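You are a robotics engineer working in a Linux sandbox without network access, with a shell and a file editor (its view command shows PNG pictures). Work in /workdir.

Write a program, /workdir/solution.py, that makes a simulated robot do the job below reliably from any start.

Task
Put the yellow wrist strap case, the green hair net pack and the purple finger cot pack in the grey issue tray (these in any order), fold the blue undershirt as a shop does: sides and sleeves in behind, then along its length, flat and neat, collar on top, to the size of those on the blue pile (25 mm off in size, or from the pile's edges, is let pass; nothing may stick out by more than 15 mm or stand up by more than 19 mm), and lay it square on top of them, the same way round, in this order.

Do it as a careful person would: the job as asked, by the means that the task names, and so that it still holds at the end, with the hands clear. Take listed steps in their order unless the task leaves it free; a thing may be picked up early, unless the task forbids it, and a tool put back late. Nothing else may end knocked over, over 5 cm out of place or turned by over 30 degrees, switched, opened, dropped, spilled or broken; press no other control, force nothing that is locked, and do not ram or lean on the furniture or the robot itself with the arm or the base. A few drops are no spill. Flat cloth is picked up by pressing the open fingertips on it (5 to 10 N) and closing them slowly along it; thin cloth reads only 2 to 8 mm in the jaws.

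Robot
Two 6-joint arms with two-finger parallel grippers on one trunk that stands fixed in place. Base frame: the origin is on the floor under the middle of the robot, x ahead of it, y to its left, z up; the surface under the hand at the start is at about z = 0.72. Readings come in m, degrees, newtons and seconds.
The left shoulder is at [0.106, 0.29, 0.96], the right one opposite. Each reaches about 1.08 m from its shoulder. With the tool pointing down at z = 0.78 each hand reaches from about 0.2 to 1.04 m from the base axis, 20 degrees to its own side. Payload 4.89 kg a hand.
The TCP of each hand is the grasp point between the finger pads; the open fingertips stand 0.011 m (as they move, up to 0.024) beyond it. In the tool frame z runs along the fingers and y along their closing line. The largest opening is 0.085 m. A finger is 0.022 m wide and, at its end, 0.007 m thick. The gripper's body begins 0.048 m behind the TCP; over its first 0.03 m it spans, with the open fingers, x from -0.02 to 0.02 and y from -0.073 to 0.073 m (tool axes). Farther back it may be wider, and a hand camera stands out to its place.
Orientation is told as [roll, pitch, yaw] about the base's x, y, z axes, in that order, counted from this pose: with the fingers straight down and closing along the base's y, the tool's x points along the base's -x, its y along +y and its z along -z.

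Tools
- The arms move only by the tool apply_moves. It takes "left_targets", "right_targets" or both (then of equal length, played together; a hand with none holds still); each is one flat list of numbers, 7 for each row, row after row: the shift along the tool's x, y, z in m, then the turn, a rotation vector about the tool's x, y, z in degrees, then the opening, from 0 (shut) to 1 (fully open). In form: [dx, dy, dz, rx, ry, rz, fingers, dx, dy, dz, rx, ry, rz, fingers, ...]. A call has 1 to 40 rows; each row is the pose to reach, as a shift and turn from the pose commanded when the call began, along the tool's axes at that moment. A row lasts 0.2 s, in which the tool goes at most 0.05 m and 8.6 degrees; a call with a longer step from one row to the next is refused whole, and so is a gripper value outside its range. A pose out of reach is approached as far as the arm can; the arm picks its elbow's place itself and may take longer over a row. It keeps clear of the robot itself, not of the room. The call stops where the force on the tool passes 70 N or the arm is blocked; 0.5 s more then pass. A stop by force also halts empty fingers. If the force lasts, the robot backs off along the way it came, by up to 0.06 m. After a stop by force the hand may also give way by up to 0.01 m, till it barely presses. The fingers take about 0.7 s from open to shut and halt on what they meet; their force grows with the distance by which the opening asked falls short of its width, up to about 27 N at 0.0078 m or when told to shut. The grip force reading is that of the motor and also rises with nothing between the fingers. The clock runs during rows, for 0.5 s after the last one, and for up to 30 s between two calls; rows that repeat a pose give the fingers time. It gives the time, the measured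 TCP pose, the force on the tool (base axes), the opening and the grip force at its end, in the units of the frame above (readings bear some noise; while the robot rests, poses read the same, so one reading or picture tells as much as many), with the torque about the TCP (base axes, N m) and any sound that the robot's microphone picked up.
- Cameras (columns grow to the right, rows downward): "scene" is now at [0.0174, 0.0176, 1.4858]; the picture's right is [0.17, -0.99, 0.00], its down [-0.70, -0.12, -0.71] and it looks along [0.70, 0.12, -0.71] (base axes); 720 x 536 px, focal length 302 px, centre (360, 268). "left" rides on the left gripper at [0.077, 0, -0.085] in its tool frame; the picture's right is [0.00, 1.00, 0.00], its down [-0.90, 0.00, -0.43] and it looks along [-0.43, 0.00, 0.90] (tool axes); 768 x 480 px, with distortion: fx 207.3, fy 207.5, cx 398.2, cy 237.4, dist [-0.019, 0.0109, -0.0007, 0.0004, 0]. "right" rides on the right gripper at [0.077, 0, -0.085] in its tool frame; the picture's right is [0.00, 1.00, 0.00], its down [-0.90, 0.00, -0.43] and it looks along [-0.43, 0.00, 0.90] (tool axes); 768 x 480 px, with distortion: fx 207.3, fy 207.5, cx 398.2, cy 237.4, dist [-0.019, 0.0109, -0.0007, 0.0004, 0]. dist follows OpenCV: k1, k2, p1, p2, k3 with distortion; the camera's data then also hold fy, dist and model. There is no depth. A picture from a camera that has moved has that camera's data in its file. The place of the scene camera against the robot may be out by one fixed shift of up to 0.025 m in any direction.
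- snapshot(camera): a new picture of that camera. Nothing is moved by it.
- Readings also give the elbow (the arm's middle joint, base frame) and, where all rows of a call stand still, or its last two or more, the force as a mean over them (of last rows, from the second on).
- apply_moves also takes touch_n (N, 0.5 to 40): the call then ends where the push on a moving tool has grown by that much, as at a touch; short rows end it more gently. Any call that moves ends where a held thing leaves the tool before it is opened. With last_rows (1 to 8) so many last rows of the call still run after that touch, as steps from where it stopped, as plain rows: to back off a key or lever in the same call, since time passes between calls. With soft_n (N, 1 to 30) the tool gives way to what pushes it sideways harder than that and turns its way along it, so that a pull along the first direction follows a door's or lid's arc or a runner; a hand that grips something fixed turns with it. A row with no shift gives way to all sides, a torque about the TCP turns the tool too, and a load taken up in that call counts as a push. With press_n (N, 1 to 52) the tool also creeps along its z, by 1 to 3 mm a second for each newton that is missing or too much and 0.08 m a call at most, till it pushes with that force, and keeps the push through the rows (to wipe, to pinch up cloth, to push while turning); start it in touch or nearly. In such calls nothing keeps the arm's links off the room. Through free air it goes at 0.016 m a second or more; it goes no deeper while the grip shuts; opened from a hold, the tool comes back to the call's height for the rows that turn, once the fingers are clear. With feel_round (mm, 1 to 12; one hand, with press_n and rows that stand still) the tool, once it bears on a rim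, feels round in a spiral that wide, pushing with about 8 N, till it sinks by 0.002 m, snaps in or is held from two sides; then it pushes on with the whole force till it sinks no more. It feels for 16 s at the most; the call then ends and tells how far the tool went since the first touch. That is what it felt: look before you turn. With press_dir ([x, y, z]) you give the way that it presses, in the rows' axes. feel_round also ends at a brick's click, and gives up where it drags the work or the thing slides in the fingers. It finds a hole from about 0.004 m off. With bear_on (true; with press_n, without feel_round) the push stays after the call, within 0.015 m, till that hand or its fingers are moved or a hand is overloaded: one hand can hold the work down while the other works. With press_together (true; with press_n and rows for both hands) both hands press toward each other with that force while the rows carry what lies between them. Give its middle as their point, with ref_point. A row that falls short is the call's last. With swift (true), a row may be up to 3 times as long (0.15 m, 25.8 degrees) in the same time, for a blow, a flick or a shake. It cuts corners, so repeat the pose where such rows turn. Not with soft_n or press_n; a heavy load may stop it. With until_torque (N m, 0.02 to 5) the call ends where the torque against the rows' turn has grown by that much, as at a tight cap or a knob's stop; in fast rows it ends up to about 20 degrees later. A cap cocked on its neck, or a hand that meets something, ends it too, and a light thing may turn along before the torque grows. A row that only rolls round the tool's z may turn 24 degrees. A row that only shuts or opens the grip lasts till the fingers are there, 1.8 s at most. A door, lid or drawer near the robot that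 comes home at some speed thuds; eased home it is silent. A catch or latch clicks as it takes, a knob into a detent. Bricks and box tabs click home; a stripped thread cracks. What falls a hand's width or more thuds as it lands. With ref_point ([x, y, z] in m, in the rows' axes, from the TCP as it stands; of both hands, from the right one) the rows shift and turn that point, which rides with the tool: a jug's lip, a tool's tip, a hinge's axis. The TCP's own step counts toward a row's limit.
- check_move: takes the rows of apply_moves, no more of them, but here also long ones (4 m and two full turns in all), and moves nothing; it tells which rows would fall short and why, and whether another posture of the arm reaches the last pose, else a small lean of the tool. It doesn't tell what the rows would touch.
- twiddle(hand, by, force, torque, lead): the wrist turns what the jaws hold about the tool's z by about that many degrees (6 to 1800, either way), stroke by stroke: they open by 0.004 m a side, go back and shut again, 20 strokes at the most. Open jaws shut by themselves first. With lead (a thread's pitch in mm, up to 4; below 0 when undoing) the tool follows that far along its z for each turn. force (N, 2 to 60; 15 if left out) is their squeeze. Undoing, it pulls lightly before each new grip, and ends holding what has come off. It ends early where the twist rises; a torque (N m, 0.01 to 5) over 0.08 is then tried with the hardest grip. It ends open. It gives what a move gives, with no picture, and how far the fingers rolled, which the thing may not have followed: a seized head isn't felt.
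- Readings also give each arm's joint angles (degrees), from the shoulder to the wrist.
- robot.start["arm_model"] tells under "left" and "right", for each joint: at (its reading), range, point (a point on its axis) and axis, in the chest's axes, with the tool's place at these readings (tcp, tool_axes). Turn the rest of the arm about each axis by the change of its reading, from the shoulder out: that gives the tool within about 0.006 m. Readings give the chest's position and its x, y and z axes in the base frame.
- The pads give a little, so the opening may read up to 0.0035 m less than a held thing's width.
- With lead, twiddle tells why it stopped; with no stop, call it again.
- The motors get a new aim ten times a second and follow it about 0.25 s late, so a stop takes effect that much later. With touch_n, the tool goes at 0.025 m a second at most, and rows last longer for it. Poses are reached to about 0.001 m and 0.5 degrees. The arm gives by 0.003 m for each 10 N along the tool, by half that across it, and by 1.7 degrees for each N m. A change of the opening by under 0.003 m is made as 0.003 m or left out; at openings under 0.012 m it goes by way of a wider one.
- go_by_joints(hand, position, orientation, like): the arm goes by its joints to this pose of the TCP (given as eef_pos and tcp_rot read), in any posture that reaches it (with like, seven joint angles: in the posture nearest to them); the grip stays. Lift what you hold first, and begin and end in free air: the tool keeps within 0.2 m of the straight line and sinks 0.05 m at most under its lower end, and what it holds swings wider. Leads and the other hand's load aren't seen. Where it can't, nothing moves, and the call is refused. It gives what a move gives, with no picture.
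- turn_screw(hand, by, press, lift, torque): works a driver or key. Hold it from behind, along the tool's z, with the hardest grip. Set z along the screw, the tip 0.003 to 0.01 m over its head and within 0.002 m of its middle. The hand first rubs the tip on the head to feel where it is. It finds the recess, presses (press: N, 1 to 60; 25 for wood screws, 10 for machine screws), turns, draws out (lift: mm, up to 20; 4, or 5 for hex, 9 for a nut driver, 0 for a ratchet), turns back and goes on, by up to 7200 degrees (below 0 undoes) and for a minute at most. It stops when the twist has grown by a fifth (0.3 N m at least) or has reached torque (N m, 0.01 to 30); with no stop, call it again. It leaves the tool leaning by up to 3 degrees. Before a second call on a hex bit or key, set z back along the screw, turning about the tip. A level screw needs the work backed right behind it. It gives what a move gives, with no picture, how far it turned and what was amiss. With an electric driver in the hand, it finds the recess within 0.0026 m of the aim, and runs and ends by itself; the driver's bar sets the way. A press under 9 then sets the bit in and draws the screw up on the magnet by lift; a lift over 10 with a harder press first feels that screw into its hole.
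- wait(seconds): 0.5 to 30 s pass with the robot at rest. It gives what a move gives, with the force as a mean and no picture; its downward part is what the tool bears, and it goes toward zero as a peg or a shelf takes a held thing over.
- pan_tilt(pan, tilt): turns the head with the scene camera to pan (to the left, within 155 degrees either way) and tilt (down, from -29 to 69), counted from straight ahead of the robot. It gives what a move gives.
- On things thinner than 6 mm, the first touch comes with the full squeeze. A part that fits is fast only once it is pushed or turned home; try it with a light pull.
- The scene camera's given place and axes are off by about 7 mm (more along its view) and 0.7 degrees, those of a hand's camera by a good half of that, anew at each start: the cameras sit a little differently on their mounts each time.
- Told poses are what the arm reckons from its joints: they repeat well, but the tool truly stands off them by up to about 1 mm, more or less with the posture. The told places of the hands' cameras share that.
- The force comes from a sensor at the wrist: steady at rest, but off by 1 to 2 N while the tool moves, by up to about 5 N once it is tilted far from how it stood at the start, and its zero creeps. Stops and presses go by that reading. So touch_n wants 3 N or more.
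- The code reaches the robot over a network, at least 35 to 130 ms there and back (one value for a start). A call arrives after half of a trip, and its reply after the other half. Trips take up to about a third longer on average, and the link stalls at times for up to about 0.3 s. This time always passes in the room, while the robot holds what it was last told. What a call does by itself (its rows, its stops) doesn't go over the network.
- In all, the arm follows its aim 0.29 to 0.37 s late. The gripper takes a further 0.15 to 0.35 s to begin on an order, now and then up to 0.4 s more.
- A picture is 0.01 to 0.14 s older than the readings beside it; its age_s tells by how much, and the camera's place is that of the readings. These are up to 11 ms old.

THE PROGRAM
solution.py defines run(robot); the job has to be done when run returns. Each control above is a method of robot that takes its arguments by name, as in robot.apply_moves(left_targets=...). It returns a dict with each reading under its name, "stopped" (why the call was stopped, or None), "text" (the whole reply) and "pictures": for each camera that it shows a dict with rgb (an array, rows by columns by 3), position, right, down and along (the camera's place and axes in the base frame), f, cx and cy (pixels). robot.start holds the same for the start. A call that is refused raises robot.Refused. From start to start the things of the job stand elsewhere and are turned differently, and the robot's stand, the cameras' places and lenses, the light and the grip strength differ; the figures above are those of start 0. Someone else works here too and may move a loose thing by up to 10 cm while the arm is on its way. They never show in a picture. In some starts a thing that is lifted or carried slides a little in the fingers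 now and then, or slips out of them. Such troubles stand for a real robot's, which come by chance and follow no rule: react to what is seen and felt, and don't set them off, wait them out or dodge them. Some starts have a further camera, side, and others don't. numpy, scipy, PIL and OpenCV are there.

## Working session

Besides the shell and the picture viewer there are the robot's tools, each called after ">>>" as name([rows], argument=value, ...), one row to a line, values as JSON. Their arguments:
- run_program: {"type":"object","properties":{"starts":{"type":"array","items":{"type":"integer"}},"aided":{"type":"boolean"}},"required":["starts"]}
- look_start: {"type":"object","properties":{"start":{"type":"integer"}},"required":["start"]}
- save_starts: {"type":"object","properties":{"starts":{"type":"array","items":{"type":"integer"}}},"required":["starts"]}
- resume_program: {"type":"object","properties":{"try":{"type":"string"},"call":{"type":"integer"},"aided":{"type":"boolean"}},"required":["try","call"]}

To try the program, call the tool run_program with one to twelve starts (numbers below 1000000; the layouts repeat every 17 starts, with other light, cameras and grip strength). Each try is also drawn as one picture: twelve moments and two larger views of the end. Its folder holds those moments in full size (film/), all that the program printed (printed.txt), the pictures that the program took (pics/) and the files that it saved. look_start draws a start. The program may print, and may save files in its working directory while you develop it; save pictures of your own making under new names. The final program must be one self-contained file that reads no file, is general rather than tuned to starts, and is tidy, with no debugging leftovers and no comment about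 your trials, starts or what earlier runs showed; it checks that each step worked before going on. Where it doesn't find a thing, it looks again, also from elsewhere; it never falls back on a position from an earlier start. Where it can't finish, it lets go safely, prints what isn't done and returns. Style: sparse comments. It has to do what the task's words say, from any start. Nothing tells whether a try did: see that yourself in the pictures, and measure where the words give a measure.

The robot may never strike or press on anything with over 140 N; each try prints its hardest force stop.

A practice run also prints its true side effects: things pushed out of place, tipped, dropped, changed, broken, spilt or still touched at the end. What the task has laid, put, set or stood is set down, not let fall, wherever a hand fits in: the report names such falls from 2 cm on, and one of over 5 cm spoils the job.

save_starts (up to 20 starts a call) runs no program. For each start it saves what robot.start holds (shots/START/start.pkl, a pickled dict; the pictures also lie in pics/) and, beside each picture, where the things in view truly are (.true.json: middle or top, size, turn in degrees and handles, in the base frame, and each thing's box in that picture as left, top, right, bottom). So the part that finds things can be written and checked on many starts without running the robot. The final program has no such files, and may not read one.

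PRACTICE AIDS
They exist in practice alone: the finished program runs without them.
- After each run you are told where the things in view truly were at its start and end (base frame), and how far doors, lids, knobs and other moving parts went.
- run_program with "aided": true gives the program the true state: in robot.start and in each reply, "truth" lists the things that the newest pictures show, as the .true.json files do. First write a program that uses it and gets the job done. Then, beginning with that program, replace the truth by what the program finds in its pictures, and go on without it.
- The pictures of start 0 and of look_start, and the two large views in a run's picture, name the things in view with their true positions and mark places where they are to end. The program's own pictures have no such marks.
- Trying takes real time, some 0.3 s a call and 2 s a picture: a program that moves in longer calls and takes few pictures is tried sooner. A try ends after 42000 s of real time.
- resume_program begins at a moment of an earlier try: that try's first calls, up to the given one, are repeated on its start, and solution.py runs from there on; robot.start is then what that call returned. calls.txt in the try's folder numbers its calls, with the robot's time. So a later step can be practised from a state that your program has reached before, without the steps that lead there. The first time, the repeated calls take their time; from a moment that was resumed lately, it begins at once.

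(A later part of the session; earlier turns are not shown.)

```bash
cd /workdir && cat dev/fake.py dev/x2.py dev/x3.py dev/x4.py; cat dev/sh.py dev/fm.py
```

```text
"""Stand-in robot with the real API around the stand-in cloth."""
import numpy as np, cv2, pickle, math, copy
from scipy.spatial.transform import Rotation as Rot
from cloth import *
from mont import mont
core={}; exec(open('/workdir/parts/a_core.py').read(),core)
turn,tool,tip_drop,UP,TD=[core[k] for k in('turn','tool','tip_drop','UP','TOOL_DOWN')]
HS=('left','right'); I3=np.eye(3)
# table edge x, table left y, table yaw, pile x, y, yaw
LAY={0:(.55,.57,0,.86,-.49,-18),1:(.50,.56,0,.85,-.51,-1),2:(.55,.6,0,.80,-.41,-11),3:(.49,.55,0,.81,-.55,-2),4:(.435,.6,0,.745,-.50,-3),5:(.45,.58,0,.73,-.38,-7),6:(.46,.62,0,.82,-.41,3),7:(.49,.55,0,.73,-.47,0),
8:(.44,.62,0,.78,-.45,-17),9:(.49,.59,0,.78,-.46,-17),10:(.44,.6,0,.72,-.55,4),11:(.43,.58,0,.73,-.44,15),12:(.52,.6,0,.80,-.56,15),13:(.72,.07,-45,.2,-.93,-45),14:(.83,.03,-45,.33,-.95,-45),15:(.44,.61,0,.70,-.39,10),16:(.45,.64,0,.79,-.36,-18)}
class Refused(Exception): pass
def bar(a,b,r,n=8):
    z=core['unit'](b-a); x=core['unit'](np.cross(z,[0.3,0.5,0.81])); y=np.cross(z,x); t=np.arange(n+1)*2*np.pi/n; o=r*(np.cos(t)[:,None]*x+np.sin(t)[:,None]*y)
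    A,B=a+o,b+o; return np.vstack([np.stack(q,1) for q in((A[:-1],A[1:],B[1:]),(A[:-1],B[1:],B[:-1]),(A[:-1],A[1:],A[1:]*0+a-z*r*.6),(B[:-1],B[1:],B[1:]*0+b+z*r*.6))])
class Fake:
    Refused=Refused
    def __init__(s,lay=4,mu_t=0.5,mu_p=0.6,verbose=False,**kw):
        kw={'sp':0.018,'bend':0.012,'h':0.0018,**kw}; s.cl=Cloth(**kw); s.verbose=verbose; s.ims=[]; s.notes=[]; s.t=0; s.calls=0
        st=pickle.load(open(f'/workdir/shots/{lay}/start.pkl','rb')); s.cams={k:{a:b for a,b in v.items() if a!='rgb'} for k,v in st['pictures'].items()}
        s.kin=core['Arms'](type('R',(),{'start':st})); s.st={k:v for k,v in st.items() if k!='pictures'}
        s.cmd={h:s.kin.measured(h) for h in HS}; s.act={h:s.cmd[h].but() for h in HS}; s.grip={h:None for h in HS}; s.F={h:np.zeros(3) for h in HS}; s.head=(0,40)
        ex,ly,ty,px,py,pa=LAY[lay]; R=turn(UP,ty); c=np.array([ex,ly,0.7075])+R@[0.4,-0.7,0]; s.edge=ex
        s.cl.box(0,c,R,[0.396,0.696,0.0085],mu_t,0.005); s.things=[(box_tris(c,R,[0.4,0.7,0.0125],0.2),(175,172,165)),(box_tris([0.3,0,-0.01],I3,[1.2,1.5,0.01],0.2),(60,100,70))]
        s.pile=(np.array([px,py,0.7495]),turn(UP,pa)); s.cl.box(1,*s.pile,[0.157,0.127,0.0215],mu_p,0.009); s.things+=[(box_tris(*s.pile,[0.165,0.135,0.0295]),(92,128,170)),(box_tris(s.pile[0]+s.pile[1]@[0.02,0,0.0295],s.pile[1],[0.013,0.06,0.0003]),(55,75,110))]
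        import json; tr=[t for t in json.load(open(f'/workdir/shots/{lay}/pics/000_scene.true.json'))['things'] if t['name']=='tray'][0]
        s.tray=(np.array(tr['top'][:2]+[0.7375]),turn(UP,tr['yaw'])); s.cl.box(2,*s.tray,[0.067,0.102,0.0145],0.4,0.004); s.things+=[(box_tris(*s.tray,[0.07,0.105,0.0175]),(95,95,100))]
        s.flat([0.8,0.02],180,1); s.start=s.reply(); s.film=None
    def flat(s,c,head,up):
        cl=s.cl; a=np.r_[core['direction'](head),0]; b=np.cross(UP,a)*up
        cl.set(np.r_[c,0.7835]+np.outer(0.3175-cl.UV[:,1],a)+np.outer(cl.UV[:,0],b)+np.outer(0.001*cl.side*up,UP))
    def save(s,f): pickle.dump((s.cl.e['X'],s.cl.e['V'],s.cl.e['BP'],{h:vars(s.cmd[h]) for h in HS},s.grip,s.t),open(f,'wb'))
    def load(s,f):
        e=s.cl.e; e['X'][:],e['V'][:],e['BP'][:],c,s.grip,s.t=pickle.load(open(f,'rb')); s.cl.Xb+=9
        s.cmd={h:core['Pose'](**c[h]) for h in HS}; s.act={h:s.cmd[h].but() for h in HS}; s.repin(); s.start=s.reply()
    def shift(s,R,c0,c1):
        e=s.cl.e; s.cl.set((s.cl.x-c0)@R.T+c1); e['BP'][:,:3]=e['BP'][:,:3]@R.T
    def uv(s,u,v):
        d=np.linalg.norm(s.cl.UV-[u,v],axis=1); k=np.argsort(d)[:3]; w=1/(d[k]+1e-4)**2; return w@s.cl.x[k]/w.sum()
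    def floor(s,p):
        q=(p-s.pile[0])@s.pile[1]; return np.where((abs(q[...,0])<0.165)&(abs(q[...,1])<0.135),0.779,0.72)
    def repin(s): s.cl.pin(np.concatenate([np.zeros(0,int)]+[s.grip[h]['i'] for h in HS if s.grip[h]]))
    def width(s,h): g=s.grip[h]; return max(s.act[h].width,g['w'] if g else 0)
    def reply(s,stopped=None):
        r=dict(s.st); r.update(stopped=stopped,text='',pictures={},time_s=round(s.t,1))
        for h in HS:
            a=s.act[h]; r.update({h+'_eef_pos':a.p.round(4).tolist(),h+'_tcp_rot':Rot.from_matrix(a.axes@TD).as_euler('xyz',degrees=True).tolist(),h+'_wrist_force':s.F[h].round(1).tolist(),h+'_gripper_width':round(s.width(h),4),h+'_finger_force':20.0*(a.width<0.002)})
        return r
    def tick(s,aim):
        cl=s.cl; DT=0.02; tg=[]; x=cl.x
        for h in HS:
            a=s.act[h]; w0=a.width; n=a.toward(aim[h],DT/0.16); n.width=w0+np.clip(aim[h].width-w0,-0.12*DT,0.12*DT); g=s.grip[h]
            pen=float(s.floor(n.p))+0.002-(aim[h].p[2]-tip_drop(n.axes,n.width)); low=float(s.floor(n.p))+0.001+tip_drop(n.axes,n.width)
            fz=max(pen,0)*3300*(n.p[2]<low+0.002); n.p[2]=max(n.p[2],low); s.act[h]=n; F=np.array([0,0,fz]); tip=tip_drop(TD,n.width)
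            if g is None and n.width<w0 and w0<0.07 and s.closing[h]:
                q=(x-n.p)@n.axes; zt=n.p[2]-tip_drop(n.axes,n.width); nz=n.axes[2]
                if zt-float(s.floor(n.p))<0.04:
                    c=n.p+n.axes[:,2]*tip-n.axes[:,0]*0.011*np.clip(nz[0]*8,-1,1); ey=core['unit'](n.axes[:,1]*[1,1,0]); ex=np.cross(ey,-UP); A=np.stack([ex,ey,-UP],1); d=(x-c)@A
                    m=(abs(d[:,0])<0.0125)&(abs(d[:,1])<w0/2+0.002)&(x[:,2]>zt-0.004)&(x[:,2]<zt+0.06)
                else: c=n.p+n.axes[:,2]*tip; A=n.axes; d=(x-c)@A; m=(abs(d[:,0])<0.014)&(abs(d[:,1])<w0/2)&(d[:,2]<0)&(d[:,2]>-0.045)
                o=s.grip[core['OTHER'][h]]
                if o: m[o['i']]=False
                if m.any():
                    d=d[m]; e=d.copy()
                    if zt-float(s.floor(n.p))<0.04:
                        lo,hi=d[:,1].min()>-w0/2+0.011,d[:,1].max()<w0/2-0.011; e[:,1]*=0.55; e[:,2]-=(w0/2-abs(d[:,1])).clip(0)*0.8
                    g=s.grip[h]=dict(i=np.where(m)[0],a=q[m],b=(c+e@A.T-n.p)@n.axes,w0=w0,w=min(0.0006*m.sum()+0.001,0.012),shut=False); s.repin()
                    if s.verbose: print('   grip',h,cl.UV[m].round(2).tolist()[::max(1,m.sum()//5)])
                s.closing[h]=False
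            if g and n.width>w0 and n.width>g['w']+0.004: g=s.grip[h]=None; s.repin()
            if g:
                f=np.clip(1-n.width/g['w0'],0,1); tg.append(n.p+(g['a']+(g['b']-g['a'])*f)@n.axes.T)
                if 'e' not in g: k=np.isin(cl.E,g['i']); g['e']=np.where(k.sum(1)==1)[0]; g['s']=np.where(k[g['e'],0],1,-1)
                r=x[cl.E[g['e'],1]]-x[cl.E[g['e'],0]]; d=1-cl.e['L'][g['e']]/np.linalg.norm(r,axis=1); F=F+(r*(np.maximum(d,0.03*d)*g['s'])[:,None]).sum(0)*cl.m/cl.e['DT']**2
            s.F[h]+=(F-s.F[h])*0.3
            if g and np.linalg.norm(s.F[h]-[0,0,fz])>s.peak and fz==0 and n.width==0: s.peak=np.linalg.norm(s.F[h])
        if s.awake or tg:
            p0=x[cl.pinned]; tg=np.vstack(tg) if tg else p0
            for k in range(4): cl.step(p0+(tg-p0)*(k+1)/4)
            s.awake=75 if len(p0) else s.awake-1
        s.t+=DT
        if s.film and int(s.t/s.film+1e-6)>int((s.t-DT)/s.film+1e-6): s.snap()
    awake=75; peak=0; closing={h:False for h in HS}
    def wait(s,seconds):
        for k in range(round(seconds/0.02)): s.tick(s.cmd)
        return s.reply()
    def clear(s,P):
        L={h:s.kin.links(h,P[h].p,P[h].axes) for h in HS}
        for h in HS:
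            if L[h] is None: s.note(f'REACH {h} {P[h].p.round(2)}'); return
        d=s.kin.gap(P)
        if d<0.02: s.note(f'CLASH {d:.3f} {P["left"].p.round(2)} {P["right"].p.round(2)}')
        for h in HS:
            q=s.kin.balls(h,P[h])[30:90]
            if (q[:,2]-q[:,3]-0.005<s.floor(q[:,:3])).any(): s.note(f'LOW {h} {P[h].p.round(2)}')
    def note(s,t):
        if not s.notes or s.notes[-1][0]!=s.calls: s.notes.append((s.calls,t)); print(f'  !! call {s.calls} t={s.t:.0f}',t)
    def apply_moves(s,left_targets=None,right_targets=None,touch_n=None,swift=False,**kw):
        s.calls+=1; rows={h:np.reshape(t,(-1,7)) for h,t in zip(HS,(left_targets,right_targets)) if t is not None}; n=len(next(iter(rows.values()))); base=dict(s.cmd); F0={h:s.F[h].copy() for h in HS}; stop=None; s.peak=0
        assert n<=40; s.closing={h:False for h in HS}
        for k in range(n):
            prev=dict(s.cmd); nxt=dict(prev); dur=0.2
            for h,r in rows.items():
                b=base[h]; q=nxt[h]=core['Pose'](b.p+b.axes@r[k,:3],b.axes@Rot.from_rotvec(r[k,3:6],degrees=True).as_matrix(),r[k,6]*0.085); d=np.linalg.norm(q.p-prev[h].p); an=np.linalg.norm(prev[h].turn_to(q))
                if d>0.05*(1+2*swift)+1e-4 or an>8.6*(1+2*swift): raise Refused(f'step {d} {an}')
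                if touch_n: dur=max(dur,d/0.025)
                if d<0.003 and an<1: dur=max(dur,abs(q.width-s.act[h].width)/0.12+0.3*(abs(q.width-prev[h].width)>0.002))
                if q.width<prev[h].width-1e-4 and r[k:k+5,6].min()==0: s.closing[h]=True
            s.clear(nxt); m=round(dur/0.02)
            for j in range(m):
                s.cmd={h:prev[h].toward(nxt[h],(j+1)/m).but(width=nxt[h].width) if h in rows else prev[h] for h in HS}; s.tick(s.cmd)
                if touch_n and any(np.linalg.norm(s.F[h]-F0[h])>touch_n for h in rows): stop='the force on the tool changed by as much as was asked'; break
            if stop: break
        s.wait(0.6)
        if s.peak>5: s.note(f'PULL {s.peak:.1f}')
        if s.verbose: print(f'#{s.calls} t={s.t:.1f} {n}',*[f'|{h[0]} {s.act[h].p.round(3)} F{s.F[h].round(1)} w{s.width(h):.4f}' for h in rows],stop or '')
        return s.reply(stop)
    def pan_tilt(s,pan,tilt): s.head=(pan,tilt); return s.wait(1.2)
    def arms(s):
        out=[]
        for h in HS:
            a=s.act[h]; L=s.kin.links(h,a.p,a.axes); P=lambda *v:a.p+a.axes@v
            if L is not None: out+=[(bar(L[i],L[i+1],r),c) for i,r,c in zip(range(6),(.06,.055,.058,.04,.042,.042),[(120,170,205),(215,215,215)]*2+[(120,170,205)]*2)]
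            out+=[(bar(P(0,0,-0.28),P(0,0,-0.09),0.04),(60,60,60)),(box_tris(P(0,0,-0.063),a.axes,[0.02,0.035+a.width*.45,0.02]),(25,25,25))]+[(box_tris(P(0,sg*(s.width(h)/2+0.004),-0.015),a.axes,[0.011,0.004,0.035]),(25,25,25)) for sg in(1,-1)]
        return out
    def snapshot(s,camera):
        c=dict(s.cams[camera]); c.pop('dist',None); c.pop('fy',None)
        if camera=='scene': R=turn(UP,s.head[0])@turn([0,1,0],s.head[1]); c.update(right=-R[:,1],down=-R[:,2],along=R[:,0],position=np.array(c['position'])); W,H=720,536
        else: a=s.act[camera]; c.update(position=a.p+a.axes@[0.077,0,-0.085],right=a.axes[:,1],down=a.axes@[-0.903,0,-0.43],along=a.axes@[-0.43,0,0.903]); W,H=768,480
        im=render(s.cl,s.things+s.arms(),c,W,H); c['rgb']=(cv2.GaussianBlur(im,(0,0),0.7)+np.random.normal(0,2,im.shape)).clip(0,255).astype(np.uint8)
        s.wait(0.1); return dict(pictures={camera:c},stopped=None,text='',truth=[dict(name='blue undershirt',own_corners=[s.uv(*p).round(3).tolist() for p in((.226,.633),(-.226,.633),(.33,.2),(-.33,.2))],neck=s.uv(0,.025).round(3).tolist(),top_z=round(float(s.cl.x[:,2].max()),3))])
    def snap(s,label='',eye=(-0.1,0.5,1.5),c=(0.7,-0.1,0.9),f=420):
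        al=core['unit'](np.subtract(c,eye)); ri=core['unit'](np.cross(al,UP)); th=[(box_tris(s.act[h].p-s.act[h].axes[:,2]*0.03,s.act[h].axes,[0.011,0.006,0.05]),(200,40,40) if h=='right' else (40,160,40)) for h in HS]
        im=render(s.cl,s.things[:1]+[(s.things[2][0],(150,150,100))]+s.things[4:]+th,dict(position=np.array(eye),right=ri,down=np.cross(al,ri),along=al,f=f,cx=160,cy=150),320,300).clip(0,255).astype(np.uint8)[...,::-1].copy()
        cv2.putText(im,f'{s.t:.1f} {label}',(3,14),0,0.45,(0,0,200),1); s.ims.append(im)
    def top(s,label='',span=None):
        x=s.cl.x; c=(x.min(0)+x.max(0))/2; span=span or max(0.45,np.ptp(x[:,:2],axis=0).max()+0.06); cam=dict(position=c+[0,0,5],right=np.array([0,-1,0]),down=np.array([-1,0,0]),along=-UP,f=300/span*5,cx=160,cy=150)
        im=render(s.cl,s.things[:1]+[(s.things[2][0],(150,150,100))]+s.things[4:],cam,320,300); ID,_,_,Z=raster(x[s.cl.T],cam,320,300); m=ID>=0; z=c[2]+5-1/Z[m]; k=((z-np.median(z))/0.019).clip(-1,1.2)
        im[m]+=np.stack([k.clip(0)**2*110+k*15,k*25,k*15-k.clip(0)**2*90],1); im=im.clip(0,255).astype(np.uint8)[...,::-1].copy()
        for i,l in enumerate(f'{s.t:.0f} {label}'.split('\n')): cv2.putText(im,l,(3,14+14*i),0,0.42,(0,0,160),1)
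        s.ims.append(im)
    def score(s):
        x=s.cl.x; q=(x-s.pile[0])@s.pile[1]; lo,hi=q.min(0),q.max(0); c=(x.min(0)+x.max(0))/2
        ID,_,_,Z=raster(x[s.cl.T],dict(position=c+[0,0,5],right=np.array([0,-1,0]),down=np.array([-1,0,0]),along=-UP,f=2500,cx=160,cy=150),320,300); z=5-1/Z[ID>=0]
        return dict(near=-lo[0]-0.165,far=hi[0]-0.165,left=hi[1]-0.135,right=-lo[1]-0.135,up=z.max()-np.median(z),fill=(ID>=0).sum()*4e-6/np.prod((hi-lo)[:2])/10)
    def out(s,f='/workdir/v/a.png',cols=5): mont(s.ims,f,cols)
def fmt(d): return ' '.join(f'{k[0]}{v*1000:.0f}' for k,v in d.items())
from x1 import *
kw=eval(sys.argv[2]) if len(sys.argv)>2 else {}
t0=time.time(); f=Fake(1,**kw); f.flat([0.85,-0.03],-90,1); f.wait(1.5); a=Arms(f)
sg=1 if f.uv(0.2,0.5)[0]<0.85 else -1
pinch(a,{'left':(f.uv(sg*0.135,0.622),tool(-90)),'right':(f.uv(sg*0.135,0.042),tool(90))})
yl,yr=a.pose('left').p[1]+0.03,a.pose('right').p[1]+0.02
G=lambda x,z,d=0: {'left':Pose([x,yl-d,T+0.024+z],tool(-90),0),'right':Pose([x,yr+d,T+0.024+z],tool(90),0)}
a.go(G(0.85,0.3),speed=0.3); a.go(G(0.58,0.49),speed=0.24); a.level(3); a.play(); f.snap(eye=(-0.2,0.2,1.3),c=(0.7,0,0.95))
a.go(G(0.82,0.245),speed=0.2); a.play(); f.snap(eye=(0.6,1,1.1))
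a.go(G(0.66,0.095),speed=0.2); a.play(); f.snap(eye=(0.6,1,1.1))
a.go(G(0.56,0.008,0.004),speed=0.2); a.play(); release(a,HANDS); f.top(); f.save(f'/tmp/strip{sys.argv[1]}.pkl')
pl,pr=f.uv(sg*0.12,0.325),f.uv(-sg*0.12,0.325)
pinch(a,{'left':(pl,tool(0)),'right':(pr,tool(0))},w=0.045); c=(pl+pr)/2; w=norm(pl-pr)/2+0.003
H=lambda c,z,an: {h:Pose(at(c[:2]+direction(an+90)*w*SIDE[h],T+0.024+z),tool(an-90),0) for h in HANDS}
a.go(H(c,0.35,90),speed=0.2); a.play(); f.snap(eye=(0,0.1,1.1),c=(0.7,0,0.9))
for k in range(1,11): a.go(H(c+(np.array([0.98,-0.2,0])-c)*k/10,0.35,90-9*k),speed=0.24)
a.play(); f.snap(eye=(0.2,0.1,1.1),c=(0.9,-0.2,0.9))
a.go(H(np.array([0.63,-0.2]),0.012,0),speed=0.2); a.play(); f.snap(); release(a,HANDS); f.top(fmt(f.score())); f.save(f'/tmp/packet{sys.argv[1]}.pkl')
f.out(f'/tmp/o{sys.argv[1]}.png',4); print(time.time()-t0,f.t)
from x1 import *
KW=[dict(hyst=0.2,mu=0.4),dict(hyst=0.2,sp=0.015,bend=0.014,mu=0.7,mu_t=0.4)]
k=int(sys.argv[1]); f=Fake(1,**KW[k]); f.note=lambda t:None
for var,hh in enumerate((0.09,0.2)):
    f.load(f'/tmp/strip{k}.pkl'); a=Arms(f); f.cl.box(2,[2,2,0],I3,[.1,.1,.1],0); f.cl.box(1,[2,2,0],I3,[.1,.1,.1],0); f.things=f.things[:2]+[(f.things[2][0]-[0,0,1],0)]; f.shift(I3,0,np.array([0.1,-0.3,0]))
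    sg=1 if f.uv(0.1,0.5)[0]<f.uv(-0.1,0.5)[0] else -1
    pl,pr=f.uv(sg*0.12,0.335),f.uv(-sg*0.12,0.335)
    pinch(a,{'left':(pl,tool(0)),'right':(pr,tool(0))},w=0.05); c=(pl+pr)/2; w=norm(pl-pr)/2+0.002
    H=lambda d,z,an=0: {h:Pose(at(c[:2]+d-direction(an)*w*SIDE[h],T+0.024+z),tool(an),0) for h in HANDS}
    sn=lambda: f.snap(eye=(0.15,-0.1,1.0),c=(0.7,-0.1,0.8),f=250)
    a.go(H([0,hh],hh),speed=0.2); a.go(H([0,0.25],hh),speed=0.2); a.go(H([0,0.58-hh*0.6],hh),speed=0.2); a.go(H([0,0.62],0.012),speed=0.2); f.t=0.01; f.film=0.95; a.play(); f.film=None; f.ims=f.ims[:4+5*var]
    release(a,HANDS); f.top(fmt(f.score())); f.save(f'/tmp/packet{k}{var}.pkl')
f.out(f'/tmp/o{k}.png',5)
from x1 import *
KW=[dict(hyst=0.2,mu=0.4),dict(hyst=0.2,sp=0.015,bend=0.014,mu=0.7,mu_t=0.4)]
k=int(sys.argv[1]); f=Fake(7,**KW[k]); f.note=lambda t:None; P=f.pile[0][:2]
f.snap.__func__.__defaults__=('',(0.2,-0.65,1.1),(0.75,-0.3,0.76),380)
def put(c,an):
    f.load(f'/tmp/packet{k}0.pkl'); x=f.cl.x; m=(x.min(0)+x.max(0))/2; f.shift(turn(UP,90+an),m*[1,1,0],at(c,0)); f.t=0.01; return Arms(f)
def film(a):
    n=len(f.ims); f.t=0.01; f.film=len(a.queue['right'])*0.2/4.2; a.play(); f.film=None; f.ims=f.ims[:n+4]; release(a,['right']); f.top(fmt(f.score()))
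for hh in (0.085,):
    a=put(P+[0,0.31],0); pinch(a,{'right':(P+[0,0.195],tool(0))},w=0.05)
    a.move('right',by=[0,0,hh],speed=0.15); a.move('right',by=[0,-0.25,0],speed=0.15); a.move('right',by=[0,-0.07,0.068-hh],speed=0.15); film(a)
a=put(P+[0.12,0.38],50); c=P+[0.12,0.38]+turn(UP,50)[:2,:2]@[-0.15,-0.11]; pinch(a,{'right':(c,tool(140))},w=0.05)
a.move('right',by=[0,0,0.08],speed=0.15); z=a.pose('right').p[2]
for d,an in(([0.1,-0.08],140),([0.02,-0.16],125),([-0.08,-0.16],105),([-0.155,-0.115],90)): a.move('right',at(P+d,z-0.01*(an==90)),tool(an),speed=0.15)
film(a)
f.out(f'/tmp/o{k}.png',5)
import sys,glob,re
from mont import mont
from cam import *
d=sorted(glob.glob(f'/workdir/runs/{sys.argv[1]}*'))[-1]; txt=open(d+'/log.txt').read()
print(re.sub(r"'corners': .*?\]\], 'top","'top",re.sub(r"STOP stopped in (.{60}).*",r"STOP \1",txt)).replace(' swift=True','').replace(', ',',').replace("'",''))
n=len(re.findall('snap scene',txt)); ims=[]; box=eval(sys.argv[2]) if len(sys.argv)>2 else (0.38,1.12,-0.7,0.5,0.0016)
for f in sorted(glob.glob(d+'/pics/*scene.png'))[-n:]:
    p=load(f); p['position']=np.add(p['position'],[0.027,0.024,0] if d.endswith('start4') else 0); im=grid(top(p,float(sys.argv[4]) if len(sys.argv)>4 else 0.725,*box),box[1],box[3],box[4],0.2)[...,::-1].copy(); cv2.putText(im,f[-13:-10],(40,34),0,0.6,(0,255,255),1); ims.append(im)
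mont(ims,'/workdir/v/a.png',int(sys.argv[3]) if len(sys.argv)>3 else 2); print(open(d+'/calls.txt').read().split('\n')[-2])
from mont import *
d=sorted(glob.glob(f'/workdir/runs/{sys.argv[1]}*'))[-1]; fs=sorted(glob.glob(d+'/film/*.png')); sel=eval(sys.argv[2]); mont([fs[i] for i in sel],'/workdir/v/a.png',min(len(sel),int(sys.argv[4]) if len(sys.argv)>4 else 4),crop=eval(sys.argv[3]) if len(sys.argv)>3 else None)
```

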